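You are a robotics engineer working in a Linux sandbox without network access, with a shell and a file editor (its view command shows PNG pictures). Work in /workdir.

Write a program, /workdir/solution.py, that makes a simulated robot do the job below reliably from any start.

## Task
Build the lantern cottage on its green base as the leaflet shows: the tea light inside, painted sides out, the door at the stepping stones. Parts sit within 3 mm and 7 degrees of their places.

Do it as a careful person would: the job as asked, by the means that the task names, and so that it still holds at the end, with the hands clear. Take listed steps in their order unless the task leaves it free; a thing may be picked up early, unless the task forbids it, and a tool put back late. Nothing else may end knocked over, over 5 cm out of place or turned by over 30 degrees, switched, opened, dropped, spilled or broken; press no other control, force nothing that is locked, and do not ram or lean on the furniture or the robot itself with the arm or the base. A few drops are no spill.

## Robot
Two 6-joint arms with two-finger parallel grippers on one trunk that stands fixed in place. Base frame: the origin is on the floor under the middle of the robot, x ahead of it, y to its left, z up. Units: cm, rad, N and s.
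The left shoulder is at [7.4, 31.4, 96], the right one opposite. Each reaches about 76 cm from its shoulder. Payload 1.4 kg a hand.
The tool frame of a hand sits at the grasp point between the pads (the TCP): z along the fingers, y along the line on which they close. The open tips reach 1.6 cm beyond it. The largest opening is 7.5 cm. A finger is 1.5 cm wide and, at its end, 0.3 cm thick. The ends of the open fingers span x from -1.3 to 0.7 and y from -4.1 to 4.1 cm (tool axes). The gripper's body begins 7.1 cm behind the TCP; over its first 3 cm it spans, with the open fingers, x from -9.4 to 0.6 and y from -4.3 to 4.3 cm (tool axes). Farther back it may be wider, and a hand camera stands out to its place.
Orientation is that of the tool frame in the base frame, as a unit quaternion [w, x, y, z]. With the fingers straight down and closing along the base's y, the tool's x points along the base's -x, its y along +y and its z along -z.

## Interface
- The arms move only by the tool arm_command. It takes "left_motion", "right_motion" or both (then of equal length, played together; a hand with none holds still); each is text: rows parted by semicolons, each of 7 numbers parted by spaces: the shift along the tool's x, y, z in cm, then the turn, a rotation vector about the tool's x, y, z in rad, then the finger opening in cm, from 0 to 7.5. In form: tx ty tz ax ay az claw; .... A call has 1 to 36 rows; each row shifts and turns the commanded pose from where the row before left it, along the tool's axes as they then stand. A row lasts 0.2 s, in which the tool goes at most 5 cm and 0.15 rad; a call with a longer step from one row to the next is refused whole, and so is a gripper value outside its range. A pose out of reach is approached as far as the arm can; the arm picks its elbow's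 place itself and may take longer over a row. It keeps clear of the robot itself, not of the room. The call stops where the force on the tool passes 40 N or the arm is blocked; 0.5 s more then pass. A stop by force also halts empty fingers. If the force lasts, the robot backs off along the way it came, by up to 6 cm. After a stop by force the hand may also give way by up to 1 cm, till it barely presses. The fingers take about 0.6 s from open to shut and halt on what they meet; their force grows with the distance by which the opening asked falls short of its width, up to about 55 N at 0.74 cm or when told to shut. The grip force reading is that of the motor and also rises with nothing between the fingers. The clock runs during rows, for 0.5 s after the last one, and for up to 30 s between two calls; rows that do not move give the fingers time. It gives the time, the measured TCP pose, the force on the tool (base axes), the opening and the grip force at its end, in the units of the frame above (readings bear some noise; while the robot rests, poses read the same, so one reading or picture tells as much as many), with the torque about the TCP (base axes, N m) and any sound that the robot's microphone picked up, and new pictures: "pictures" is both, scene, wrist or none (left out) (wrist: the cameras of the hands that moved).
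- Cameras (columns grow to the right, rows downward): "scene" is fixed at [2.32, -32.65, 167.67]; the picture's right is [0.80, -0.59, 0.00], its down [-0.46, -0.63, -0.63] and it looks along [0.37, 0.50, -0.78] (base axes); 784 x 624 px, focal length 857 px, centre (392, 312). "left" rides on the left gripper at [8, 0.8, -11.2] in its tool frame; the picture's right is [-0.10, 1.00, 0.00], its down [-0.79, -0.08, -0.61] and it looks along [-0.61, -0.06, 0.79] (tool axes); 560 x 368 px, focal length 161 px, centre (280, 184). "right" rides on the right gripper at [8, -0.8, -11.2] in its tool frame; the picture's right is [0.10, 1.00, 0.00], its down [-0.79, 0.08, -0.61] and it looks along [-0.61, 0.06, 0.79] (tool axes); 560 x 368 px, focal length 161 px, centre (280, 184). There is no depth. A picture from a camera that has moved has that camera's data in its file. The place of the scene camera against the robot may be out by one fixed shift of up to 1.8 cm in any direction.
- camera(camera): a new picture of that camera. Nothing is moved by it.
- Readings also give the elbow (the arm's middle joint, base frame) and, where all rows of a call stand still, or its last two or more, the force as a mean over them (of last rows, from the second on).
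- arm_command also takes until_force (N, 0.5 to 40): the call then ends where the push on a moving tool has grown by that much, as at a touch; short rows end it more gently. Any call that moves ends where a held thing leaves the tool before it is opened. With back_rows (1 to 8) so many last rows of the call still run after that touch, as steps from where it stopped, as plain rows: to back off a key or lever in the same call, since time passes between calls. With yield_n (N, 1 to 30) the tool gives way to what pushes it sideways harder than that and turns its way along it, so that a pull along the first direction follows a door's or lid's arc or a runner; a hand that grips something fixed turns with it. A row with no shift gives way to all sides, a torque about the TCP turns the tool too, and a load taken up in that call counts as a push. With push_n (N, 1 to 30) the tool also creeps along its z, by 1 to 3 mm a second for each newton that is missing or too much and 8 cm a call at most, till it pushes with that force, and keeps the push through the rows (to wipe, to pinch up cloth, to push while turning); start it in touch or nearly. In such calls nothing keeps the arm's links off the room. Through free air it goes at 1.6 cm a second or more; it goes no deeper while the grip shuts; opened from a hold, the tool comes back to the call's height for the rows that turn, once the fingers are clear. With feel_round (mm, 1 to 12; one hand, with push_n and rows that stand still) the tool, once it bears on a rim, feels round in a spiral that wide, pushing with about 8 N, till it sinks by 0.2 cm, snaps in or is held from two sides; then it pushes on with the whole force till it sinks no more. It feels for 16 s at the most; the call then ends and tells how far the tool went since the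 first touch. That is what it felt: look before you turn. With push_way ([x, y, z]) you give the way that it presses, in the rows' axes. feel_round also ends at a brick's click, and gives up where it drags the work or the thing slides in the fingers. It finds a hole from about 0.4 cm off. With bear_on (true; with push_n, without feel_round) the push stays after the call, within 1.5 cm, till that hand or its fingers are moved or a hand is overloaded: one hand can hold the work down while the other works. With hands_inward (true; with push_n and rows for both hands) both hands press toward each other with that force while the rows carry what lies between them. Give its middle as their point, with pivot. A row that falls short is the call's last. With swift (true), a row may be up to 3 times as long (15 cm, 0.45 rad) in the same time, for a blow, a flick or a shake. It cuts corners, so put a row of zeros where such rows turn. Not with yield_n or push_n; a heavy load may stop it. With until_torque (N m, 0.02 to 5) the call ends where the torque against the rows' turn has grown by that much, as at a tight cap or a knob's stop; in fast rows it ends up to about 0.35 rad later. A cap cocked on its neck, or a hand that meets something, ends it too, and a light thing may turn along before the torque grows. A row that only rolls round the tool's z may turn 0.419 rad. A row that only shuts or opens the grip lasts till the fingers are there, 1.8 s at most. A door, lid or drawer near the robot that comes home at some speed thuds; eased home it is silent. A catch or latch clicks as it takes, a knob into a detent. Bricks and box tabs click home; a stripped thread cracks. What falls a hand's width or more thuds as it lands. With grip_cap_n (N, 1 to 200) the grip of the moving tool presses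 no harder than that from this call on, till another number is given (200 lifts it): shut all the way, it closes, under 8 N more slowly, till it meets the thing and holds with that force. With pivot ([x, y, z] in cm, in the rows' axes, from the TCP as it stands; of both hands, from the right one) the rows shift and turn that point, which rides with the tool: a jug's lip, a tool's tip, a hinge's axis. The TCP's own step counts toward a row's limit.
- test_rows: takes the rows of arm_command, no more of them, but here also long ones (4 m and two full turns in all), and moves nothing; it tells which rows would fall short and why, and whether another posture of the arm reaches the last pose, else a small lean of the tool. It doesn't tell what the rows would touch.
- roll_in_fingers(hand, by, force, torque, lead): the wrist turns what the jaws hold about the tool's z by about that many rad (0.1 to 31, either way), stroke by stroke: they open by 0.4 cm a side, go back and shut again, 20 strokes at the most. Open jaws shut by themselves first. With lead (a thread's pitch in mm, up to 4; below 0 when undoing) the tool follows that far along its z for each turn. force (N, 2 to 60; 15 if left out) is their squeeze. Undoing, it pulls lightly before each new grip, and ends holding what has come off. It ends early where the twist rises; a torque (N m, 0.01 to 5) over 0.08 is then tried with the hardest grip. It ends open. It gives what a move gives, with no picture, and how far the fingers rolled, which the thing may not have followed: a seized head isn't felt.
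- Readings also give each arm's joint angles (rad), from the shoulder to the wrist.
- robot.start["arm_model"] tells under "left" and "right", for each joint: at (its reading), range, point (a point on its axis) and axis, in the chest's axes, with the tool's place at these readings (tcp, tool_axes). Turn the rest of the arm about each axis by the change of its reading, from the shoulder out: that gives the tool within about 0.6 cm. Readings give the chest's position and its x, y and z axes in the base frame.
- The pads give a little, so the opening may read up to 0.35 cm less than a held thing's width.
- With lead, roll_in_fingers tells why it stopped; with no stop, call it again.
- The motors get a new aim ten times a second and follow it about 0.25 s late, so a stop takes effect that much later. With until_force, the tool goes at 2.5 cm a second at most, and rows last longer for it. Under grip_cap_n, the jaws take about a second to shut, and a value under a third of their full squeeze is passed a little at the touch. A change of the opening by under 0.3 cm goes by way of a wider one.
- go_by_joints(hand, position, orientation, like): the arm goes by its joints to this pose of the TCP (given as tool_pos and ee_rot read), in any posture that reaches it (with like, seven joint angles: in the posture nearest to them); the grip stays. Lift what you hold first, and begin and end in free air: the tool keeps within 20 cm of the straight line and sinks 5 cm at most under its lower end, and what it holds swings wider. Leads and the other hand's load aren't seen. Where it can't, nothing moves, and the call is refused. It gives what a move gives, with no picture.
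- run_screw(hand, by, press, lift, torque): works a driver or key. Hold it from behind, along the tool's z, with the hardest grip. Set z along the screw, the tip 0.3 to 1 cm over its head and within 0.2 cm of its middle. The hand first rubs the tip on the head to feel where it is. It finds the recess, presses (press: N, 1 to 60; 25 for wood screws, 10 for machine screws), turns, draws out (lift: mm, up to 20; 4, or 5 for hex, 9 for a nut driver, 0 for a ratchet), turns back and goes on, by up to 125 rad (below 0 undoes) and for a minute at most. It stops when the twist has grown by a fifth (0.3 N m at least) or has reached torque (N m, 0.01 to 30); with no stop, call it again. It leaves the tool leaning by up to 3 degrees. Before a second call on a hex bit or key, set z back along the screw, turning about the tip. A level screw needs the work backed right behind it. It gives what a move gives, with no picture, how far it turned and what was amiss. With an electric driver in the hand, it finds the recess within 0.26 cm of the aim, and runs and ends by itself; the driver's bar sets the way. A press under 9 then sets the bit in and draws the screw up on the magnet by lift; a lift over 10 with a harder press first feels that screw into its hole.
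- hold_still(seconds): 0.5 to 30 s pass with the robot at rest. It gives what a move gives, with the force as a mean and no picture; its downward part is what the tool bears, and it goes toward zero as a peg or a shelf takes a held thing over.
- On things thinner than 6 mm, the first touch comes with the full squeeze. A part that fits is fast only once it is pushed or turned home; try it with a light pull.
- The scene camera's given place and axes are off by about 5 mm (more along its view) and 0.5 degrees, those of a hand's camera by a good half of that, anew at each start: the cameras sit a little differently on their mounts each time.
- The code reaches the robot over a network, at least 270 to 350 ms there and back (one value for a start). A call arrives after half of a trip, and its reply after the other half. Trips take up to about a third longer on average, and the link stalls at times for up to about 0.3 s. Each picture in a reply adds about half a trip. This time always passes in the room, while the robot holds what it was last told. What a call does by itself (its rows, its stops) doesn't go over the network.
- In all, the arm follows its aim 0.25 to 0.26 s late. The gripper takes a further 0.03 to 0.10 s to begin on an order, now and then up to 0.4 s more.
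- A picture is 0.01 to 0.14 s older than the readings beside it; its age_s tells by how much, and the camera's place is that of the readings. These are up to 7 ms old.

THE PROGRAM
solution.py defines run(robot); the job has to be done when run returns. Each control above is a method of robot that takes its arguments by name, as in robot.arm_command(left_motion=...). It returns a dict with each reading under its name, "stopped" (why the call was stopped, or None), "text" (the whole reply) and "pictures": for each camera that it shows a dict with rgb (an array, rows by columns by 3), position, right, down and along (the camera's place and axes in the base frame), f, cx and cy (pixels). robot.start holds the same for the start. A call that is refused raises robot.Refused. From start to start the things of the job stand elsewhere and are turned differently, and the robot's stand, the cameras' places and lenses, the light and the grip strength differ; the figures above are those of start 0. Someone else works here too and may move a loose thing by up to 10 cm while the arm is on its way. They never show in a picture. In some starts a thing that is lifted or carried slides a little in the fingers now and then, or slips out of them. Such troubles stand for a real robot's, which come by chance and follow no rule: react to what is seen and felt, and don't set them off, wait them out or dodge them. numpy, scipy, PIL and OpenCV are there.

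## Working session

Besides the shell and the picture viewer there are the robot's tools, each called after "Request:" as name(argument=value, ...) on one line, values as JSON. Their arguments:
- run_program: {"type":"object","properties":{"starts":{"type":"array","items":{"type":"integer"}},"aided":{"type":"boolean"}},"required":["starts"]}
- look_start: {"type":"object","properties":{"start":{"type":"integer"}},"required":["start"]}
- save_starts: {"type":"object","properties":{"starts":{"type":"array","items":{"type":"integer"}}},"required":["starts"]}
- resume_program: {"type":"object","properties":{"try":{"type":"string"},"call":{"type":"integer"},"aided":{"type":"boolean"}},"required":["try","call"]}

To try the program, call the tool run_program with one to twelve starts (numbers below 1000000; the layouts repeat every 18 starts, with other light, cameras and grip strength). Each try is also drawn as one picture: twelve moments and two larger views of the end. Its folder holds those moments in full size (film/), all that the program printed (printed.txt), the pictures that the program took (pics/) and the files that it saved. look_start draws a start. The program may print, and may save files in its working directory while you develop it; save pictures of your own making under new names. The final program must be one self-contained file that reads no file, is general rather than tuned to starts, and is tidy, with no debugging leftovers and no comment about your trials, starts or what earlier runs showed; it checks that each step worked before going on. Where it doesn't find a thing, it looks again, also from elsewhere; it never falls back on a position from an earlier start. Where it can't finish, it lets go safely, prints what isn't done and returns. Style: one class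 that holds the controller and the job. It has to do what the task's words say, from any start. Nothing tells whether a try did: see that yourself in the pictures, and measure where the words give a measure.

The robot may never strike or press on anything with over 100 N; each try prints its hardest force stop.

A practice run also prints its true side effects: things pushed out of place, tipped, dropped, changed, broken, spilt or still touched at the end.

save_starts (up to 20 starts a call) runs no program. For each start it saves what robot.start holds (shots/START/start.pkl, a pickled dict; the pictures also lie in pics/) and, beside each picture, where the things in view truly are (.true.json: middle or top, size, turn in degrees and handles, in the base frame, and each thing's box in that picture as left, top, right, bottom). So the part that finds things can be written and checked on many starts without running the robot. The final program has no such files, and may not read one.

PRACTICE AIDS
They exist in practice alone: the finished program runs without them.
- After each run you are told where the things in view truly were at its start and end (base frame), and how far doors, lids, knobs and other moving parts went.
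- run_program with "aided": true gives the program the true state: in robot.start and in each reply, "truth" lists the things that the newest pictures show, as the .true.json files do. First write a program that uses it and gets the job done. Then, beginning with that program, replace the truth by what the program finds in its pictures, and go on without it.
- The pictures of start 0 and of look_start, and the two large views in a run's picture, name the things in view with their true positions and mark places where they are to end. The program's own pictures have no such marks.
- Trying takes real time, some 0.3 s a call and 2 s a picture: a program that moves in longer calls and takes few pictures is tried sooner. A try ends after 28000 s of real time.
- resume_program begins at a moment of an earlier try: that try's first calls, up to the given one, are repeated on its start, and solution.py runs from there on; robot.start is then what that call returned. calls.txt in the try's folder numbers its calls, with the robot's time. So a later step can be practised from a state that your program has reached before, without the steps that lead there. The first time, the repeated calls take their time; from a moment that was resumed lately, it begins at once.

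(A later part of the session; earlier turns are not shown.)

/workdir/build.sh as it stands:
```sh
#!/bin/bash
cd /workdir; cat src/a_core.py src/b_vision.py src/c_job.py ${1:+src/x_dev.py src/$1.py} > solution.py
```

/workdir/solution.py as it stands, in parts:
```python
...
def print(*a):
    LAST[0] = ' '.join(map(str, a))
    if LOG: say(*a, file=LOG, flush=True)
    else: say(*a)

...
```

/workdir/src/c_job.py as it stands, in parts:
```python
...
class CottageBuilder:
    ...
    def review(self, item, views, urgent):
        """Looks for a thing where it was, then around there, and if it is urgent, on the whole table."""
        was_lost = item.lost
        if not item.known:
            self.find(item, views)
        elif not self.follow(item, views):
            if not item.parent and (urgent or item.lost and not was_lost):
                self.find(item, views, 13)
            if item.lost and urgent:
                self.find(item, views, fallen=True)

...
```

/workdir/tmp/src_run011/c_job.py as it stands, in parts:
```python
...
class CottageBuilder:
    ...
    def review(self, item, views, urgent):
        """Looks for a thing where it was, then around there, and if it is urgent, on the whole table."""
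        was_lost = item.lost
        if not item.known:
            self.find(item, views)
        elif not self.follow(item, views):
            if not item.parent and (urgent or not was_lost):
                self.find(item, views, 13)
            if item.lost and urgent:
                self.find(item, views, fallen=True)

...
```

```bash
cd /workdir && python - <<'EOF'
p='src/c_job.py'; s=open(p).read()
a="if not item.parent and (urgent or not was_lost):"
print(a in s)
s=s.replace(a,"if not item.parent and (urgent or item.lost and not was_lost):")
open(p,'w').write(s)
EOF
grep -n "def review" -A12 src/c_job.py; ./build.sh e5 && python -c "
import importlib.util as u
sp=u.spec_from_file_location('s','solution.py'); m=u.module_from_spec(sp); sp.loader.exec_module(m); print('ok')"; df -h /workdir | tail -1; du -sh runs
```

```text
True
471:    def review(self, item, views, urgent):
472-        """Looks for a thing where it was, then around there, and if it is urgent, on the whole table."""
473-        was_lost = item.lost
474-        if not item.known:
475-            self.find(item, views)
476-        elif not self.follow(item, views):
477-            if not item.parent and (urgent or item.lost and not was_lost):
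478-                self.find(item, views, 13)
479-            if item.lost and urgent:
480-                self.find(item, views, fallen=True)
481-
482-    def examine(self, views, wanted=None, crowded=False):
483-        """Corrects the poses of the hands and the things by the views; tells how well each thing was seen."""
ok
/dev/vda        252G  3.9G   78G   5% /
2.2G	runs
```

```bash
cd /workdir && cat build.sh && wc -l src/*.py solution.py && cat src/c_job.py
```

```text
#!/bin/bash
cd /workdir; cat src/a_core.py src/b_vision.py src/c_job.py ${1:+src/x_dev.py src/$1.py} > solution.py
   319 src/a_core.py
   363 src/b_vision.py
   810 src/c_job.py
    78 src/e2.py
    98 src/e3.py
    13 src/e4.py
     2 src/e5.py
     3 src/e6.py
    18 src/e7.py
   143 src/x_dev.py
  1637 solution.py
  3484 total


# ---------------------------------------------------------------- how a hand differs from its reading

def error_kernel(hand, first, second):
    """Covariance between the hand's errors at two stacks of read poses."""
    def causes(poses):
        _, pitch, swing, _ = links(hand, solve(hand, poses)[0])
        effect = np.zeros((len(poses), 6, 12))
        effect[:, :3, :3], effect[:, :3, 3:6] = 0.4 * np.eye(3), 0.2 * poses[:, :3, :3]
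        effect[:, 5, 6], effect[:, 3:, 7], effect[:, 3:, 8] = 2 * DEG, 3 * DEG * pitch[:, :3, 1], 3 * DEG * swing[:, :3, 0]
        effect[:, 3:, 9:] = poses[:, :3, :3] * np.array([1, 1, 3]) * DEG
        return effect.reshape(-1, 12)

    apart = (size(first[:, None, :3, 3] - second[:, :3, 3]) / 20)**2
    apart += (3 - np.einsum("aij,bij->ab", first[:, :3, :3], second[:, :3, :3])) / 1.2**2
    return (causes(first) @ causes(second).T + np.kron(np.exp(-apart / 2), spread(0.25, 0.25, 0.25, 0.7, 0.7, 0.7))
            + np.kron(np.exp(-apart * 15), spread(0.06, 0.06, 0.06, 0.2, 0.2, 0.2)))


def paced(poses, stride, angle):
    """The poses with straight steps between them."""
    steps = [poses[0]]
    for start, end in zip(poses, poses[1:]):
        way = offset(start, end)
        count = int(max(size(way[:3]) / stride, size(way[3:]) / angle)) + 1
        steps += [nudge(start, way * (i + 1) / count) for i in range(count)]
    return np.array(steps)


def ease(count):
    """Shares of a way, one for each row, that start and end gently."""
    share = np.arange(1, count + 1) / count
    return share - np.sin(2 * np.pi * share) / (4 * np.pi)


# ---------------------------------------------------------------- the parts and their ways into the house

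def attitudes(shape, tips, yaws):
    """Poses in which a thing may rest on the table: a row of yaws for each tip about its x and y."""
    tipped = np.array([turn("x", x * DEG) @ turn("y", y * DEG) for x, y in tips])
    tipped[:, 2, 3] = TABLE - carry(tipped, shape.points)[..., 2].min(1)
    return turn("z", np.array(yaws) * DEG) @ tipped[:, None]


def grasp_list(spots, yaws, tilts, reach=0.0):
    """Tool poses that put a point of the pads on spots of a part, with a cost for holding it off centre or steeply."""
    x, y, z, yaw, tilt = np.array([(*spot, yaw, tilt) for spot in spots for yaw in yaws for tilt in tilts], float).T
    return Record(poses=pointing(x, y, z, yaw * DEG, tilt * DEG) @ shift(z=-reach),
                  costs=((tilt - 15) / 35)**2 + (np.hypot(x, y) / 1.5)**2)


def gives(leans=(0,), twists=(0,), axis="x", height=0.0):
    """Small turns that a part can make where it stands as the fingers shut, with their costs."""
    lean, twist = np.array(list(product(leans, twists)), float).T
    return Record(poses=about((0, 0, height), turn(axis, lean * DEG) @ turn("z", twist * DEG)),
                  costs=(lean / 6.5)**2 + (twist / 13)**2)


def way_in(seat, rows, corner=(0, 0), tips=(0, 0, 0), kept=0.0):
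    """The poses by which a part is led to a seat, tipped so that one corner of its foot goes first.

    A row holds the corner's offsets along x and y, away from the part's middle, and its height.
    The part hovers at the first row and is checked at the next two. The others sink the corner and
    press it against the sides that guide it. There the part is righted, but for a share of its
    lean that is kept.
    """
    out, press = np.sign(corner), np.array(rows[-1][:2])

    def pose(x, y, z, shares=(1, 1, 1)):
        tilt, lean, twist = np.multiply(tips, shares) * (out[0], -out[1], out.prod()) * DEG
        return seat @ shift(*out * (x, y), z) @ about((*corner, 0), turn("z", twist) @ turn("y", tilt) @ turn("x", lean))

    hover, stage, start, *catch = (pose(*row) for row in rows)
    low = rows[-1][2]
    return Record(seat=seat, hover=hover, stage=stage, start=start, catch=np.array(catch), cost=(2.5 * kept)**2,
                  righting=np.array([pose(*0.9 * press, low - 0.05, (0, 1, 1)), pose(*0.6 * press, low - 0.25, (0, kept, 0))]),
                  end=pose(*0.1 * press, -0.3, (0, kept, 0)), corner=np.array([[*corner, 0.0]]), sides=out * np.sign(press))


GABLE_ROWS = [(-1.2, -1.2, 4), (-0.9, -0.9, 1.9), (-0.6, -0.6, 1.2), (-0.4, -0.4, 0.5), (0.55, 0.55, 0.35)]
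WALL_ROWS = [(-1.6, -1.2, 4), (-1.2, -0.9, 1.9), (-0.7, -0.6, 1.2), (-0.5, -0.4, 0.5), (-0.25, 0.7, 0.45), (0.45, 0.7, 0.3)]
DOOR_ROWS = [(-0.7, 1.6, 4), (-0.7, 1.1, 2), (-0.6, 0.55, 1.4), (-0.5, -0.55, 1.1), (-0.4, -0.55, 0.4), (0.55, -0.45, 0.3)]
LIGHT_ROWS = [(-1.2, 0, 4), (-1.0, 0, 1.9), (-0.7, 0, 1.2), (-0.45, 0, 0.45), (0.55, 0, 0.3)]
CHIMNEY_ROWS = [(0.7, 0.7, 4), (0.6, 0.6, 2.2), (0.4, 0.4, 1.5), (0.25, 0.25, 0.85), (-0.35, -0.35, 0.65)]
ROOF_ROWS = [(0, 0, 4), (0, 0, 2), (0, 0, 1.1), (0, 0, 0.3)]
TABLE_ROWS = [(0, 0, 4), (0, 0, 1.5), (0, 0, 0.6), (0, 0, 0.3)]

SIGNS = (-1, 1)
KEPT = (0, 0.4, 0.56)
TILTS = range(-40, 71, 10)
ALL_ROUND = range(0, 360, 15)
THING = Record(yaws=ALL_ROUND, tips=[(0, 0)], twins=[0], carrier=None)
PANEL = altered(THING, width=1.2, opening=4.5, carrier="base", depth=0.8,
                tips=[(0, 0), (90, 0), (-90, 0), (0, 90), (0, -90)], gives=gives((0, -5, 5, -10, 10, -14, 14)))
GABLE = altered(PANEL, grasps=grasp_list([(0, 0, 8.3), (0, 0, 7.2), (-1.5, 0, 6.9), (1.5, 0, 6.9)], (0, 180), TILTS))
WALL = altered(PANEL, grasps=grasp_list([(x, 0, 4.9) for x in (-1.2, 0, 1.2)], (0, 180), TILTS))
WALL_KINDS = [altered(WALL, ways=[way_in(shift(3.8 * x, 0, FLOOR) @ turn("z", x * np.pi / 2), WALL_ROWS,
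                                         (3.75 * x, 0.6 * y), (-0.7, 10, 0), kept) for y, kept in product(SIGNS, KEPT)])
              for x in SIGNS]
KINDS = {
    "base": THING,
    "stand": THING,
    "leaflet": altered(THING, yaws=range(-120, -59, 6)),
    "tea light": Record(
        width=3.8, opening=7, carrier="base", depth=0.8, gives=gives(),
        yaws=range(0, 360, 60), tips=[(0, 0), (90, 0)], twins=range(0, 360, 2),
        grasps=grasp_list([(0, 0, 1.5), (0, 0, 1.7)], range(0, 360, 20), range(0, 61, 10), 1.0),
        ways=[way_in(shift(z=FLOOR) @ turn("z", yaw * DEG), LIGHT_ROWS, (1.9, 0), (10, 0, 0)) for yaw in range(0, 360, 30)]),
    "window gable": altered(
        GABLE, ways=[way_in(shift(0, 4.39, FLOOR) @ turn("z", np.pi), GABLE_ROWS, (4.4 * x, 0.6 * y), (3.5, 10, 1.5), kept)
                     for x, y, kept in product(SIGNS, SIGNS, KEPT)]),
    "door gable": altered(
        GABLE, ways=[way_in(shift(0, -4.39, FLOOR), DOOR_ROWS, (4.4 * x, -0.6), (3.5, 10, 0), kept)
                     for x, kept in product(SIGNS, KEPT)]),
    "wall": WALL_KINDS[0],
    "roof": altered(
        THING, width=1.34, opening=4.5, carrier="base", depth=0.62, tips=[(0, 0), (90, 0), (-90, 0)],
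        gives=gives((0, -9, 9, -18, 18), (0, -15, 15), "y", 7),
        grasps=grasp_list([(0, y, 7.95) for y in (-1.5, 0, 1.5)], (90, 270), TILTS),
        ways=[way_in(shift(z=5.75), ROOF_ROWS)]),
    "chimney": Record(
        width=2.33, opening=5.5, carrier="roof", depth=1.1, gives=gives(twists=(0, -12, 12, -24, 24)),
        yaws=range(0, 180, 36), tips=[(0, 0), (90, 0)], twins=range(0, 360, 90),
        grasps=grasp_list([(0, 0, 2.0), (0, 0, 2.4)], range(0, 360, 90), range(-20, 61, 10)),
        ways=[way_in(shift(0, 3.59, 7.79) @ turn("z", yaw * DEG), CHIMNEY_ROWS, (0.66 * x, 0.66 * y), (9, 9, 0))
              for yaw, x, y in product(range(0, 360, 90), SIGNS, SIGNS)]),
}
STEPS = [["tea light"], ["window gable"], ["first wall", "second wall"], ["door gable"], ["roof"], ["chimney"]]
ORDER = sum(STEPS, [])

# How far a thing may have strayed between two pictures.
ON_TABLE = spread(0.3, 0.3, 0.001, 0.002, 0.002, 2)
IN_PLACE = spread(0.1, 0.1, 0.02, 0.5, 0.5, 0.5)
LET_GO = spread(0.3, 0.3, 0.3, 3, 3, 3)
IN_FINGERS = spread(0.04, 0.03, 0.04, 0.3, 0.4, 0.3)
JUST_TAKEN = spread(0.12, 0.03, 0.15, 0.3, 0.7, 0.3)
SLID = spread(1, 0.05, 1, 0.5, 10, 0.5)

PARK = {hand: pointing(26, 36 * side, 98, 0.2 * side) for hand, side in SIDE.items()}
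LOOKOUTS = [(hand, pointing(x, y * side, z, yaw * side, tilt))
            for pair in (((32, 22, 98, -0.2, 0.25), (48, 16, 100, -0.1, 0.5)),
                         ((42, 34, 96, 0, 0.35), (36, 2, 96, -0.5, 0.3)))
            for hand, side in SIDE.items() for x, y, z, yaw, tilt in pair]


def kit():
    """The things of the job, none of them found yet."""
    def thing(name, kind, pose=shift(z=TABLE), parent=None):
        things[name] = frame(name, pose, parent, MODELS[kind], kind=KINDS[kind],
                             known=False, placed=False, aside=False, failures=0, tried=[])
        things[name].lost = not parent
        expect(things[name], pose, IN_PLACE if parent else ON_TABLE)
        return things[name]

    things = {}
    thing("base", "base")
    thing("leaflet", "leaflet")
    for gable, wall in (("window gable", "first wall"), ("door gable", "second wall")):
        stand = thing(gable + "'s stand", "stand")
        thing(gable, gable, shift(0, 3.5, 0.7), stand)
        thing(wall, "wall", shift(0, -3.5, 0.7), stand)
    things["second wall"].kind = WALL_KINDS[1]
    for name in ("roof", "tea light", "chimney"):
        thing(name, name)
    return things


def doubtful(item, seen):
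    """Whether too little of a thing's edges was found; paper and what stands in the house show theirs poorly."""
    if item.placed or item.name == "leaflet":
        return seen.length > 60 and seen.share < 0.25
    return seen.length > 14 and seen.share < 0.42


class Setback(Exception):
    """A step did not work out."""


class CottageBuilder:
    """Moves the arms, keeps track of the things and builds the cottage."""

    def __init__(self, robot):
        self.robot = robot
        self.random = np.random.default_rng(0)
        self.things = kit()
        self.table = np.array(box(70, 130, 53, 5))
        self.command = {hand: read_pose(robot.start, hand) for hand in SIDE}
        self.opening = dict.fromkeys(SIDE, OPEN)
        self.errors = {hand: [] for hand in SIDE}
        self.sag, self.bare_sag = (dict.fromkeys(SIDE, np.zeros(6)) for _ in range(2))
        self.margin, self.leaning = dict.fromkeys(SIDE, 0.0), False
        self.tools, self.mounts, self.cameras, self.grips, self.aims, self.future = {}, {}, {}, {}, {}, {}
        for hand, reading in self.command.items():
            self.grips[hand] = frame(hand + " grip", np.eye(4))
            self.mounts[hand] = inverse(reading) @ camera_pose(robot.start["pictures"][hand])
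            self.cameras[hand] = frame(hand + " camera", self.mounts[hand])
            expect(self.cameras[hand], self.mounts[hand], spread(0.3, 0.3, 0.3, 0.3, 0.3, 0.3))
        self.take(robot.start)

    # ------------------------------------------------------------ where the hands truly are

    def expected_error(self, hand, readings):
        """The nudges from read poses to the true ones, and the covariance of the first."""
        own = error_kernel(hand, readings[:1], readings[:1])
        if not self.errors[hand]:
            return np.zeros((len(readings), 6)), own
        known, errors = map(np.array, zip(*self.errors[hand][-40:]))
        age = np.arange(len(known))[::-1]
        noise = np.kron(np.diag(np.minimum(1 + 3 * age**2, 40)), spread(0.015, 0.015, 0.015, 0.05, 0.05, 0.05))
        cross = error_kernel(hand, known, readings)
        gain = np.linalg.solve(error_kernel(hand, known, known) + noise, np.c_[errors.ravel(), cross[:, :6]])
        return (gain[:, 0] @ cross).reshape(-1, 6), own - cross[:, :6].T @ gain[:, 1:]

    def readings_for(self, hand, poses, rounds=3):
        readings = poses
        for _ in range(rounds):
            readings = nudge(poses, -self.expected_error(hand, readings)[0])
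        return readings

    def note(self, hand, reading):
        """Sets up a new frame for a hand from its read pose."""
        error, cov = self.expected_error(hand, reading[None])
        tool = frame(hand, reading, shape=hand_model(self.reply[hand + "_gripper_width"]), reading=reading)
        expect(tool, nudge(reading, error[0]), cov + spread(0.15, 0.15, 0.15, 0.5, 0.5, 0.5))
        self.tools[hand] = self.grips[hand].parent = tool
        self.cameras[hand] = altered(self.cameras[hand], parent=tool)

    def take(self, reply):
        self.reply = reply
        for hand in SIDE:
            self.note(hand, read_pose(reply, hand))

    def load(self, hand):
        return next((item for item in self.things.values() if item.parent is self.grips[hand]), None)

    def grasp_on(self, part):
        """The tool's pose on the part that it holds."""
        return inverse(part.parent.pose @ part.pose)

    # ------------------------------------------------------------ room to move

    def room(self, hand, poses, opening, load=None, without=None):
        """The least gap between the arm, with its load, and everything else."""
        balls = hand_balls(opening)
        if load:
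            balls = np.r_[balls, np.pad(carry(inverse(self.grasp_on(load)), load.shape.outline), ((0, 0), (0, 1)))]
        middles, radii = arm_balls(hand, solve(hand, poses)[0])
        points = np.concatenate([carry(poses, balls[:, :3]), middles], -2)
        x, y, z = np.moveaxis(points, -1, 0)
        trunk, side_wall = np.maximum(x - 16, z - 104), self.table[:, 1].max() - y
        gap = np.minimum.reduce([z - TABLE, trunk, side_wall])
        for item in (*self.things.values(), *self.future.values()):
            if item.known and item is not without and not rides_on(item, self.tools[hand]):
                gap = np.minimum(gap, distance(item.shape, where(item), points, 8))
        return (gap - np.r_[balls[:, 3], radii + self.margin[hand]]).min(-1)

    def route(self, hand, goal):
        """Joint angles of the corners of a short and roomy way to a pose."""
        ends = np.array([self.tools[hand].pose, goal])
        opening, load = self.opening[hand], self.load(hand)
        tightest = self.room(hand, ends, opening, load).min()
        least = min(0.6 * tightest, tightest - 0.2, 1.2)
        joints = solve(hand, ends)[0]
        share = np.clip(self.random.uniform(-0.6, 1.6, (700, 1)), 0, 1)
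        drift = self.random.normal(0, 1, (700, 6)) * (5, 5, 4, 0.1, 0.1, 0.15) + (-4, 0, 5, 0, 0, 0)
        vias = nudge(links(hand, joints[0] + share * (joints[1] - joints[0]))[3], drift * self.random.uniform(0.2, 1.8, (700, 1)))
        vias = vias[solve(hand, self.readings_for(hand, vias, 1))[1] > 2]
        vias = vias[self.room(hand, vias, opening, load) > 2][:80]
        joints = np.r_[joints, solve(hand, vias)[0]]
        lengths = size((joints[:, None] - joints) * (45, 35, 35, 22, 18, 10))
        costs, tested = lengths + 3, set()
< truncated lines 288-547 >
...th hands, which ties their views together, and then the other things."""
        base, views, sightings = self.things["base"], [], []
        for hand, pose in LOOKOUTS:
            self.travel(hand, pose)
            views.append(self.view(hand))
            self.cameras[hand].prior = self.cameras[hand].pose
            self.stage(views)
            fit(views[-1:], [self.cameras[hand]], [self.tools[hand]], NEAR)
            best = self.find(base, views[-1:])
            if best and best.merit > 15:
                sightings.append((best, views[-1]))
            if len(views) % 4 == 0 and len({view.tool.name for _, view in sightings}) == 2:
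                break
        if not sightings:
            raise Setback("the base was not found")
        surest = max((best for best, _ in sightings), key=lambda best: best.merit)
        expect(base, surest.level, 100 * ON_TABLE)
        sightings = [(best, view) for best, view in sightings if size(offset(best.pose, surest.pose)[3:]) < 0.4]
        for best, view in sightings:
            view.tool.pose = base.pose @ inverse(best.pose) @ view.tool.pose
        views = [view for _, view in sightings]
        self.stage(views)
        fit(views, [base] + [view.tool for view in views], [base], FINE)
        expect(base, base.pose, 0.1 * ON_TABLE)
        self.table = cv2.convexHull(np.concatenate([table_top(view) for view in views]).astype(np.float32))[:, 0]
        self.examine(views)
        self.take(self.reply)

    def seek(self, item):
        """Looks for a lost thing from one place after another, the nearest first."""
        for hand, pose in sorted(LOOKOUTS, key=lambda lookout: size(lookout[1][:2, 3] - where(item)[:2, 3] + (10, 0))):
            if missing(item):
                self.travel(hand, pose)
                self.look(hand, item)
        if missing(item):
            raise Setback(f"the {item.name} was not found")

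    # ------------------------------------------------------------ choosing how to hold and carry a part

    def strain(self, hand, poses, opening, part):
        """What it costs to work at these poses, for reach and for room."""
        cost = np.full(poses.shape[:-2], 200.0)
        worth = solve(hand, poses)[1] > -1.5
        if worth.any():
            readings = self.readings_for(hand, poses[worth], 1)
            slack = np.minimum(solve(hand, readings)[1], solve(hand, shift(z=3.5) @ readings)[1] + 1)
            room = self.room(hand, poses[worth], opening, without=part)
            cost[worth] = (0.15 * np.maximum(6 - slack, 0)**2 + 8 * np.maximum(2 - slack, 0)**2 + 100 * (slack < 0.5)
                           + 4 * np.maximum(1.2 - room, 0)**2 + 100 * (room < 0.1))
        return cost

    def taking(self, hand, part, poses, grasps):
        """The costs of taking a part that stands at these poses, by pose, give and grasp."""
        kind = part.kind
        gives = kind.gives.poses if poses.ndim == 2 else kind.gives.poses[:1]
        tools = poses[..., None, None, :, :] @ gives[:, None] @ grasps
        return self.strain(hand, tools, kind.opening, part) + kind.gives.costs[:len(gives), None]

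    def putting(self, hand, part, ways, grasps):
        """The costs of leading a part along these ways, by way and grasp."""
        poses = np.array([(where(way.carrier) if way.carrier else np.eye(4)) @ [way.start, shift(z=0.3) @ way.righting[0], shift(z=0.3) @ way.end]
                          for way in ways])
        strains = self.strain(hand, poses[:, :, None] @ grasps, part.kind.width + 1.5, part)
        return strains.max(1) + np.array([way.cost for way in ways])[:, None]

    def seats(self, part):
        """The ways to the part's seat; those that it has failed on cost a little more."""
        carrier = self.future.get(part.kind.carrier, self.things[part.kind.carrier])
        return [altered(way, carrier=carrier, index=i, cost=way.cost + 0.7 * part.tried.count(i))
                for i, way in enumerate(part.kind.ways)]

    def outlook(self, part, poses):
        """What it will cost to bring a part from these poses to its seat, once the steps before it are done."""
        for name in ORDER[:ORDER.index(part.name)]:
            item = self.things[name]
            self.future[name] = altered(item, parent=self.things["base"], pose=item.kind.ways[0].seat, known=not item.placed)
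        grasps, costs = part.kind.grasps, np.full(len(poses), np.inf)
        for hand in SIDE:
            onward = self.putting(hand, part, self.seats(part), grasps.poses).min(0) + grasps.costs
            good = np.argsort(onward)[:max(12, 200 // len(poses))]
            costs = np.minimum(costs, (self.taking(hand, part, poses, grasps.poses[good])[:, 0] + onward[good]).min(1))
        self.future.clear()
        return costs

    def stopovers(self, part):
        """Ways to free places on the table, each with the cost of getting on from there with a new grasp."""
        reach = size(part.shape.points[:, :2]).max()
        places = self.places(reach + 2)
        places = np.pad(places[places[:, 0] < 62], ((0, 0), (0, 1)), constant_values=TABLE)
        for item in self.things.values():
            if item.known and item is not part:
                places = places[distance(item.shape, where(item), places + (0, 0, 1), 20) > reach + 2.5]
        poses = shift(*self.random.choice(places, 400).T) @ turn("z", self.random.uniform(0, 2 * np.pi, 400))
        costs = np.minimum(self.outlook(part, poses), 60)
        return [altered(way_in(poses[i], TABLE_ROWS), carrier=None, index=None, cost=costs[i] + 5) for i in np.argsort(costs)[:200]]

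    def plan(self, part):
        """The cheapest hand, grasp and way that take a part to its seat, if need be by a stop on the table."""
        kind, offers = part.kind, []
        for hand in SIDE:
            if part.parent is self.grips[hand]:
                offers = [Record(hand=hand, grasps=self.grasp_on(part)[None], costs=np.zeros(1), gives=kind.gives.poses)]
                break
            costs = self.taking(hand, part, where(part), kind.grasps.poses) + kind.grasps.costs
            good = np.argsort(costs.min(0))[:60]
            offers.append(Record(hand=hand, grasps=kind.grasps.poses[good], costs=costs.min(0)[good],
                                 gives=kind.gives.poses[costs.argmin(0)[good]]))
        best = Record(cost=np.inf)
        for ways, count in ((self.seats, None), (self.stopovers, 15))[part.aside:]:
            if best.cost > 7:
                ways = ways(part)
                for offer in offers:
                    costs = self.putting(offer.hand, part, ways, offer.grasps[:count]) + offer.costs[:count]
                    way, grasp = np.unravel_index(costs.argmin(), costs.shape)
                    if costs[way, grasp] < best.cost:
                        best = Record(cost=costs[way, grasp], hand=offer.hand, grasp=offer.grasps[grasp],
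                                      give=offer.gives[grasp], way=ways[way], part=part)
        return best

    def plan_walls(self, walls):
        """Shares the two seats out between the walls, and gives the plan for the one that is easier."""
        choices = []
        for kinds in permutations(WALL_KINDS):
            walls[0].kind, walls[1].kind = kinds
            choices.append((kinds, [self.plan(wall) for wall in walls]))
        (walls[0].kind, walls[1].kind), plans = min(choices, key=lambda choice: sum(plan.cost for plan in choice[1]))
        return min(plans, key=lambda plan: plan.cost)

    # ------------------------------------------------------------ taking and placing

    def pick(self, part, plan):
        """Takes a part; lifts it clear, unless it only leans in its seat and can be righted there."""
        hand, kind, planned, seat = plan.hand, part.kind, where(part), self.seat_of(part)

        def goal():
            if missing(part) or part.placed or size(offset(planned, where(part)) * (1, 1, 1, 8, 8, 8)) > 2:
                raise Setback(f"the {part.name} is not where it was")
            return where(part) @ plan.give @ plan.grasp

        self.travel(hand, self.standoff(hand, goal(), kind.opening), kind.opening)
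        self.look(hand, part)
        self.glide(hand, goal() @ shift(z=-0.8))
        self.look(hand)
        self.aim(hand, goal, 0.3)
        if abs(self.set_fingers(hand, 0) - kind.width) > 0.45:
            raise Setback(f"the fingers missed the {part.name}")
        in_fingers = between(self.tools[hand].pose, goal()) * (1, 0, 1, 0, 1, 0)
        part.parent, part.pose, part.failures = self.grips[hand], inverse(plan.grasp), 0
        expect(part.parent, step(in_fingers), JUST_TAKEN)
        self.bare_sag[hand] = self.sag[hand]
        if not (seat and self.settle(hand, part, altered(seat, carrier=self.things[kind.carrier]))):
            self.lift(hand)

    def lift(self, hand):
        self.glide(hand, shift(z=3.5) @ self.tools[hand].pose)
        self.look(hand)

    def tool_poses(self, part, way, poses):
        """Where the hand must be for its part to be at these poses of a way."""
        if way.carrier and missing(way.carrier):
            raise Setback(f"the {way.carrier.name} is not where it was")
        return (where(way.carrier) if way.carrier else np.eye(4)) @ poses @ self.grasp_on(part)

    def lead_in(self, hand, part, way):
        """Slides the part's low corner against the sides that guide it and rights it; tells whether it caught."""
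        self.press(hand, self.tool_poses(part, way, way.catch))
        for _ in range(4):
            self.look(hand, crowded=True)
            seat = where(way.carrier) @ way.seat
            miss = (carry(inverse(seat) @ where(part), way.corner) - way.corner)[0]
            beyond, below = way.sides * miss[:2], part.kind.depth - miss[2]
            short = np.where(way.sides, beyond, -np.abs(miss[:2])) < (-0.3 if below > 0.35 else -0.2)
            if beyond.max() > 0.45:
                return False
            if not short.any() and below > 0.1:
                self.press(hand, self.tool_poses(part, way, way.righting))
                return True
            push = np.r_[short * (0.2 * way.sides - miss[:2]), 0.08 if short.any() else -0.25]
            self.drive(hand, paced([self.aims[hand], shift(*seat[:3, :3] @ push) @ self.aims[hand]], 0.2, 1), False)
        return False

    def place(self, part, plan):
        """Leads the held part along its way and lets go if it went in; else lifts it again."""
        hand, way = plan.hand, plan.way
        part.failures += 1
        part.tried.append(way.index)
        self.travel(hand, self.tool_poses(part, way, way.hover))
        self.look(hand, way.carrier)
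        self.glide(hand, self.tool_poses(part, way, way.stage))
        self.look(hand)
        self.aim(hand, lambda: self.tool_poses(part, way, way.start), 0.13 if way.carrier and not way.sides.any() else 0.3)
        if (way.sides.any() and not self.lead_in(hand, part, way)) or not self.settle(hand, part, way):
            self.lift(hand)

    def settle(self, hand, part, way):
        """Presses the held part home; if it is down, opens the fingers, draws them off and looks at it."""
        self.press(hand, self.tool_poses(part, way, way.end))
        self.look(hand, crowded=True)
        if way.carrier and not self.seat_of(part):
            return False
        width, pose = part.kind.width, self.tools[hand].pose
        opening = next((width + more for more in (3, 2.2) if self.room(hand, pose, width + more) > 0.7), width + 1.5)
        self.sag[hand] = self.bare_sag[hand]
        part.parent, part.aside, part.placed = way.carrier, False, bool(way.carrier)
        expect(part, way.seat, IN_PLACE if way.carrier else ON_TABLE)
        self.set_fingers(hand, opening)
        self.glide(hand, self.standoff(hand, pose, opening))
        self.look(hand, part)
        return True

    # ------------------------------------------------------------ the job

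    def due(self):
        """The parts of the first step that isn't done."""
        steps = ([self.things[name] for name in names if not self.things[name].placed] for names in STEPS)
        return next((parts for parts in steps if parts), [])

    def advance(self, parts):
        """Does the next thing toward getting one of these parts into the house, or setting another aside."""
        held = self.load("left") or self.load("right")
        if held:
            held.aside |= held.failures > 2 or not any(part is held for part in parts)
        parts = [held] if held else [item for item in self.things.values() if item.aside] or parts
        for item in [self.things["base"], self.things[parts[0].kind.carrier]] + parts:
            if missing(item):
                return self.seek(item)
        plan = self.plan_walls(parts) if len(parts) == 2 else self.plan(parts[0])
        if plan.cost > 90:
            plan.part.aside = bool(held)
            raise Setback(f"the {plan.part.name} is out of reach")
        if held:
            self.place(held, plan)
        else:
            self.pick(plan.part, plan)

    def back_off(self):
        """Draws each hand clear of whatever it is near."""
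        for hand in SIDE:
            load = self.load(hand)
            if not load and self.opening[hand] == 0:
                self.set_fingers(hand, min(self.reply[hand + "_gripper_width"] + 2.5, OPEN))
            pose = self.tools[hand].pose
            if self.room(hand, pose, self.opening[hand], load) < 1.2:
                self.glide(hand, shift(z=3) @ pose if load else self.standoff(hand, pose, self.opening[hand]))
                self.look(hand)

    def attempt(self, action, *arguments):
        """Does something, and backs off if that goes wrong; tells whether it worked."""
        try:
            action(*arguments)
            return True
        except Setback as setback:
            print(f"Setback: {setback}.")
            if action != self.back_off:
                self.attempt(self.back_off)
            return False

    def build(self):
        if any(self.attempt(self.survey) for _ in range(2)):
            for item in self.things.values():
                if not item.known:
                    self.attempt(self.seek, item)
            chimney = self.things["chimney"]
            chimney.aside = chimney.known and bool(self.outlook(chimney, where(chimney)[None])[0] > 60)
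            setbacks = 0
            for _ in range(80):
                if self.due() and setbacks < 15:
                    setbacks += not self.attempt(self.advance, self.due())
        for _ in range(4):
            if self.load("left") or self.load("right"):
                self.attempt(self.advance, [])
        for hand in (*SIDE, *SIDE):
            self.attempt(self.park, hand)
        left = [name for name in ORDER if not self.things[name].placed]
        print("Not in place: " + ", ".join(left) + "." if left else "The cottage is built.")


def run(robot):
    CottageBuilder(robot).build()
```

```bash
cd /workdir && sed -n 205,480p src/c_job.py
```

```text
        own = error_kernel(hand, readings[:1], readings[:1])
        if not self.errors[hand]:
            return np.zeros((len(readings), 6)), own
        known, errors = map(np.array, zip(*self.errors[hand][-40:]))
        age = np.arange(len(known))[::-1]
        noise = np.kron(np.diag(np.minimum(1 + 3 * age**2, 40)), spread(0.015, 0.015, 0.015, 0.05, 0.05, 0.05))
        cross = error_kernel(hand, known, readings)
        gain = np.linalg.solve(error_kernel(hand, known, known) + noise, np.c_[errors.ravel(), cross[:, :6]])
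        return (gain[:, 0] @ cross).reshape(-1, 6), own - cross[:, :6].T @ gain[:, 1:]

    def readings_for(self, hand, poses, rounds=3):
        readings = poses
        for _ in range(rounds):
            readings = nudge(poses, -self.expected_error(hand, readings)[0])
        return readings

    def note(self, hand, reading):
        """Sets up a new frame for a hand from its read pose."""
        error, cov = self.expected_error(hand, reading[None])
        tool = frame(hand, reading, shape=hand_model(self.reply[hand + "_gripper_width"]), reading=reading)
        expect(tool, nudge(reading, error[0]), cov + spread(0.15, 0.15, 0.15, 0.5, 0.5, 0.5))
        self.tools[hand] = self.grips[hand].parent = tool
        self.cameras[hand] = altered(self.cameras[hand], parent=tool)

    def take(self, reply):
        self.reply = reply
        for hand in SIDE:
            self.note(hand, read_pose(reply, hand))

    def load(self, hand):
        return next((item for item in self.things.values() if item.parent is self.grips[hand]), None)

    def grasp_on(self, part):
        """The tool's pose on the part that it holds."""
        return inverse(part.parent.pose @ part.pose)

    # ------------------------------------------------------------ room to move

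    def room(self, hand, poses, opening, load=None, without=None):
        """The least gap between the arm, with its load, and everything else."""
        balls = hand_balls(opening)
        if load:
            balls = np.r_[balls, np.pad(carry(inverse(self.grasp_on(load)), load.shape.outline), ((0, 0), (0, 1)))]
        middles, radii = arm_balls(hand, solve(hand, poses)[0])
        points = np.concatenate([carry(poses, balls[:, :3]), middles], -2)
        x, y, z = np.moveaxis(points, -1, 0)
        trunk, side_wall = np.maximum(x - 16, z - 104), self.table[:, 1].max() - y
        gap = np.minimum.reduce([z - TABLE, trunk, side_wall])
        for item in (*self.things.values(), *self.future.values()):
            if item.known and item is not without and not rides_on(item, self.tools[hand]):
                gap = np.minimum(gap, distance(item.shape, where(item), points, 8))
        return (gap - np.r_[balls[:, 3], radii + self.margin[hand]]).min(-1)

    def route(self, hand, goal):
        """Joint angles of the corners of a short and roomy way to a pose."""
        ends = np.array([self.tools[hand].pose, goal])
        opening, load = self.opening[hand], self.load(hand)
        tightest = self.room(hand, ends, opening, load).min()
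        least = min(0.6 * tightest, tightest - 0.2, 1.2)
        joints = solve(hand, ends)[0]
        share = np.clip(self.random.uniform(-0.6, 1.6, (700, 1)), 0, 1)
        drift = self.random.normal(0, 1, (700, 6)) * (5, 5, 4, 0.1, 0.1, 0.15) + (-4, 0, 5, 0, 0, 0)
        vias = nudge(links(hand, joints[0] + share * (joints[1] - joints[0]))[3], drift * self.random.uniform(0.2, 1.8, (700, 1)))
        vias = vias[solve(hand, self.readings_for(hand, vias, 1))[1] > 2]
        vias = vias[self.room(hand, vias, opening, load) > 2][:80]
        joints = np.r_[joints, solve(hand, vias)[0]]
        lengths = size((joints[:, None] - joints) * (45, 35, 35, 22, 18, 10))
        costs, tested = lengths + 3, set()
        while True:
            total, before = dijkstra(costs, indices=1, return_predecessors=True)
            if not total[0] < 1e5:
                raise Setback(f"no free way for the {hand} hand")
            way = [0]
            while way[-1] != 1:
                way.append(before[way[-1]])
            fresh = {(min(leg), max(leg)) for leg in zip(way, way[1:])} - tested
            if not fresh:
                return joints[way]
            tested |= fresh
            for a, b in fresh:
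                poses = links(hand, np.linspace(joints[a], joints[b], int(lengths[a, b]) + 3))[3]
                room = self.room(hand, poses, opening, load)
                costs[a, b] = costs[b, a] = costs[a, b] + (np.maximum(3.5 - room, 0)**3).sum() + 1e5 * (room.min() < least)

    def standoff(self, hand, pose, opening):
        """A pose nearby with the fingers clear of the part, from which they can slide straight onto it."""
        back, up = lattice(np.arange(0, 7.1, 1), np.arange(0, 6.1, 1.5)).T
        shares = np.array([1, 0.7, 0.45, 0.2])[:, None]
        poses = shift(z=shares * up) @ pose @ shift(z=-shares * back)
        room = self.room(hand, poses, opening)
        slack = solve(hand, self.readings_for(hand, poses[0], 1))[1]
        costs = 3 * np.maximum(2.6 - room[0], 0)**2 + 10 * np.maximum(1 - room.min(0), 0)**2
        costs += np.maximum(3 - slack, 0)**2 + 50 * (slack < 0.5) + 0.1 * back + 0.15 * up
        return poses[0, costs.argmin()]

    # ------------------------------------------------------------ moving

    def play(self, hand, commands):
        """Sends commanded poses as rows, and checks that they ran and that the load is still held."""
        for first in range(0, len(commands), 36):
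            rows, pose = [], self.command[hand]
            for command in commands[first:first + 36]:
                row = between(pose, command)
                row = np.r_[row[:3].round(2), row[3:].round(4)]
                rows.append(" ".join(f"{value:.4f}" for value in (*row, self.opening[hand])))
                pose = pose @ step(row)
            try:
                self.take(self.robot.arm_command(**{hand + "_motion": "; ".join(rows)}))
            except self.robot.Refused as refusal:
                raise Setback(f"a move was refused: {refusal}") from None
            text, load = self.reply["text"], self.load(hand)
            short = self.reply["stopped"] or "out of reach" in text
            self.command[hand] = nudge(self.tools[hand].reading, self.sag[hand]) if short else pose
            if load and self.reply[hand + "_gripper_width"] < 0.6 * load.kind.width:
                self.drop(hand, load)
            if "leant on" in text and not self.leaning:
                self.margin[hand] += 1
            self.leaning, was_leaning = "leant on" in text, self.leaning
            if short or (self.leaning and not was_leaning):
                raise Setback(f"the {hand} arm didn't get through")

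    def drop(self, hand, part):
        pose = where(part)
        part.parent, part.lost, self.sag[hand] = None, True, self.bare_sag[hand]
        expect(part, shift(*pose[:2, 3], TABLE), ON_TABLE)
        raise Setback(f"the {part.name} slipped out of the fingers")

    def drive(self, hand, readings, free=True):
        """Goes from the first read pose through the others, making up for the arm's sag and friction.

        What the hand misses the last one by in free air tells more about its sag.
        """
        joints = solve(hand, nudge(readings, self.sag[hand]))[0]
        leads = JOINT_FRICTION * np.clip(np.diff(joints, axis=0) / (0.02 * DEG), -1, 1)
        self.aims[hand] = readings[-1]
        self.play(hand, paced([self.command[hand], *links(hand, joints[1:] + leads)[3]], 4.5, 0.14)[1:])
        if free:
            most = np.repeat([0.5, DEG], 3)
            self.sag[hand] = self.sag[hand] + 0.6 * np.clip(offset(self.tools[hand].reading, readings[-1]), -most, most)

    def travel(self, hand, goal, opening=None):
        """Goes to a pose by a free way, with the other hand parked."""
        if goal is not PARK[hand]:
            self.park(OTHER[hand])
        if opening is not None:
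            self.opening[hand] = opening
        corners = self.route(hand, goal)
        readings = [self.tools[hand].reading]
        for a, b in zip(corners, corners[1:]):
            steps = links(hand, np.linspace(a, b, 21))[3]
            steps = between(steps[:-1], steps[1:])
            count = int(20 * max(size(steps[:, :3]).max() / 2.6, size(steps[:, 3:]).max() / 0.085)) + 2
            readings += list(self.readings_for(hand, links(hand, a + ease(count)[:, None] * (b - a))[3]))
        self.drive(hand, np.array(readings))

    def park(self, hand):
        if size(self.tools[hand].pose[:3, 3] - PARK[hand][:3, 3]) > 6:
            self.travel(hand, PARK[hand])

    def glide(self, hand, goal, pace=0.7):
        """Goes straight to a pose through free air."""
        self.drive(hand, paced([self.tools[hand].reading, *self.readings_for(hand, goal[None])], pace, 0.08 * pace))

    def press(self, hand, goals):
        """Aims slowly through poses from the last aim, while what the hand holds may rub on things."""
        self.drive(hand, paced([self.aims[hand], *self.readings_for(hand, np.reshape(goals, (-1, 4, 4)))], 0.22, 0.02), False)

    def aim(self, hand, goal, tolerance):
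        """Brings the hand to a pose that is worked out anew from each picture."""
        for _ in range(4):
            self.glide(hand, goal(), 0.3)
            self.look(hand, crowded=True)
            miss = size(offset(self.tools[hand].pose, goal()) * (1, 1, 0.5, 4, 4, 4))
            if miss < tolerance or miss > 1:
                break
        if miss > tolerance + 0.3:
            raise Setback(f"the {hand} hand doesn't get to its aim")

    def set_fingers(self, hand, opening):
        self.opening[hand] = opening
        self.play(hand, [self.command[hand]])
        return self.reply[hand + "_gripper_width"]

    # ------------------------------------------------------------ looking

    def view(self, hand):
        picture = self.robot.camera(camera=hand)["pictures"][hand]
        self.note(hand, camera_pose(picture) @ inverse(self.mounts[hand]))
        hands = list(self.tools.values())
        return view_of(picture, self.cameras[hand], hands=hands, bodies=hands, tool=self.tools[hand])

    def stage(self, views, sought=None):
        """Puts the things whose places are known into the views, and returns them."""
        things = [item for item in self.things.values() if not missing(item) or (rides_on(item, sought) and not item.lost) or item is sought]
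        for view in views:
            view.bodies, view.table = view.hands + things, self.table
        return things

    def places(self, margin):
        """Points on the table, at least that far from its edge."""
        grid = lattice(np.arange(15.0, 90), np.arange(-60.0, 75))
        return grid[inside(self.table, grid) > margin]

    def find(self, item, views, reach=np.inf, fallen=False):
        """Searches the views for a thing on the table, with what stands on it; tells how well it was seen."""
        members = [other for other in self.stage(views, item) if rides_on(other, item)]
        before, last = altered(item), where(item)
        places = self.places(1)
        places = places[size(places - last[:2, 3]) < reach]
        kind, item.parent, best = item.kind, None, None
        guesses = search(views, item, attitudes(item.shape, kind.tips if fallen else kind.tips[:1], kind.yaws), places)
        for guess in guesses + [before.prior] * (item.known and not before.parent):
            expect(item, guess, spread(3, 3, 2, 4, 4, 10) if item.name == "base" else spread(2, 2, 0.2, 1, 1, 10))
            seen = fit(views, [item], members, WIDE if item.shape.radius > 10 else NEAR).values()
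            merit = sum(one.length * (one.share - 0.6) for one in seen) - 1.5
            if merit > (best.merit if best else 0) and all(one.share > 0.5 for one in seen if one.length > 30):
                twins = turn("z", np.array(kind.twins) * DEG)
                twin = twins[np.einsum("aij,ij->a", (item.pose @ twins)[:, :3, :3], last[:3, :3]).argmax()]
                level = nudge(guess, offset(guess, item.pose) * (1, 1, 0, 0, 0, 1))
                best = Record(merit=merit, pose=item.pose @ twin, level=level @ twin)
        if best:
            expect(item, best.level, ON_TABLE)
            item.pose, item.lost, item.placed = best.pose, False, False
            for member in members:
                member.known = True
        else:
            vars(item).update(vars(before))
        return best

    def follow(self, item, views):
        """Fits a thing that may not be quite where it was; tells whether that went well."""
        before = altered(item)
        members = [other for other in self.stage(views, item) if rides_on(other, item)]
        for stages in (NEAR, WIDE) if item.parent else (NEAR,):
            expect(item, before.pose, LET_GO if item.parent else 9 * ON_TABLE)
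            seen = fit(views, [item], members, stages)[item.name]
            if seen.length > 14 and seen.share > 0.62:
                expect(item, item.pose, IN_PLACE if item.parent else ON_TABLE)
                item.lost = False
                self.judge(item)
                return True
            if stages is NEAR:
                lost = item.lost or doubtful(item, seen)
        vars(item).update(vars(before), lost=lost, placed=before.placed and not lost)
        return False

    def seat_of(self, part):
        """The way whose seat the part's foot is down in, if any."""
        kind = part.kind
        if kind.carrier and not missing(part) and not missing(self.things[kind.carrier]):
            pose = inverse(where(self.things[kind.carrier])) @ where(part)
            way = min(kind.ways, key=lambda way: size(between(way.seat, pose)[3:]) + way.cost)
            foot = part.shape.points[part.shape.points[:, 2] < 0.1]
            moves = carry(inverse(way.seat) @ pose, foot) - foot
            if moves[:, 2].max() < 0.7 * kind.depth and size(moves[:, :2].mean(0)) < 0.45 and size(moves).max() < 1:
                return way
        return None

    def judge(self, part):
        """Notes whether a part stands upright in its seat."""
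        way = self.seat_of(part)
        part.placed = bool(way) and where(part)[2, 2] > np.cos(5 * DEG)
        if part.placed:
            part.parent = self.things[part.kind.carrier]
            expect(part, way.seat, IN_PLACE)

    def review(self, item, views, urgent):
        """Looks for a thing where it was, then around there, and if it is urgent, on the whole table."""
        was_lost = item.lost
        if not item.known:
            self.find(item, views)
        elif not self.follow(item, views):
            if not item.parent and (urgent or item.lost and not was_lost):
                self.find(item, views, 13)
            if item.lost and urgent:
                self.find(item, views, fallen=True)
```

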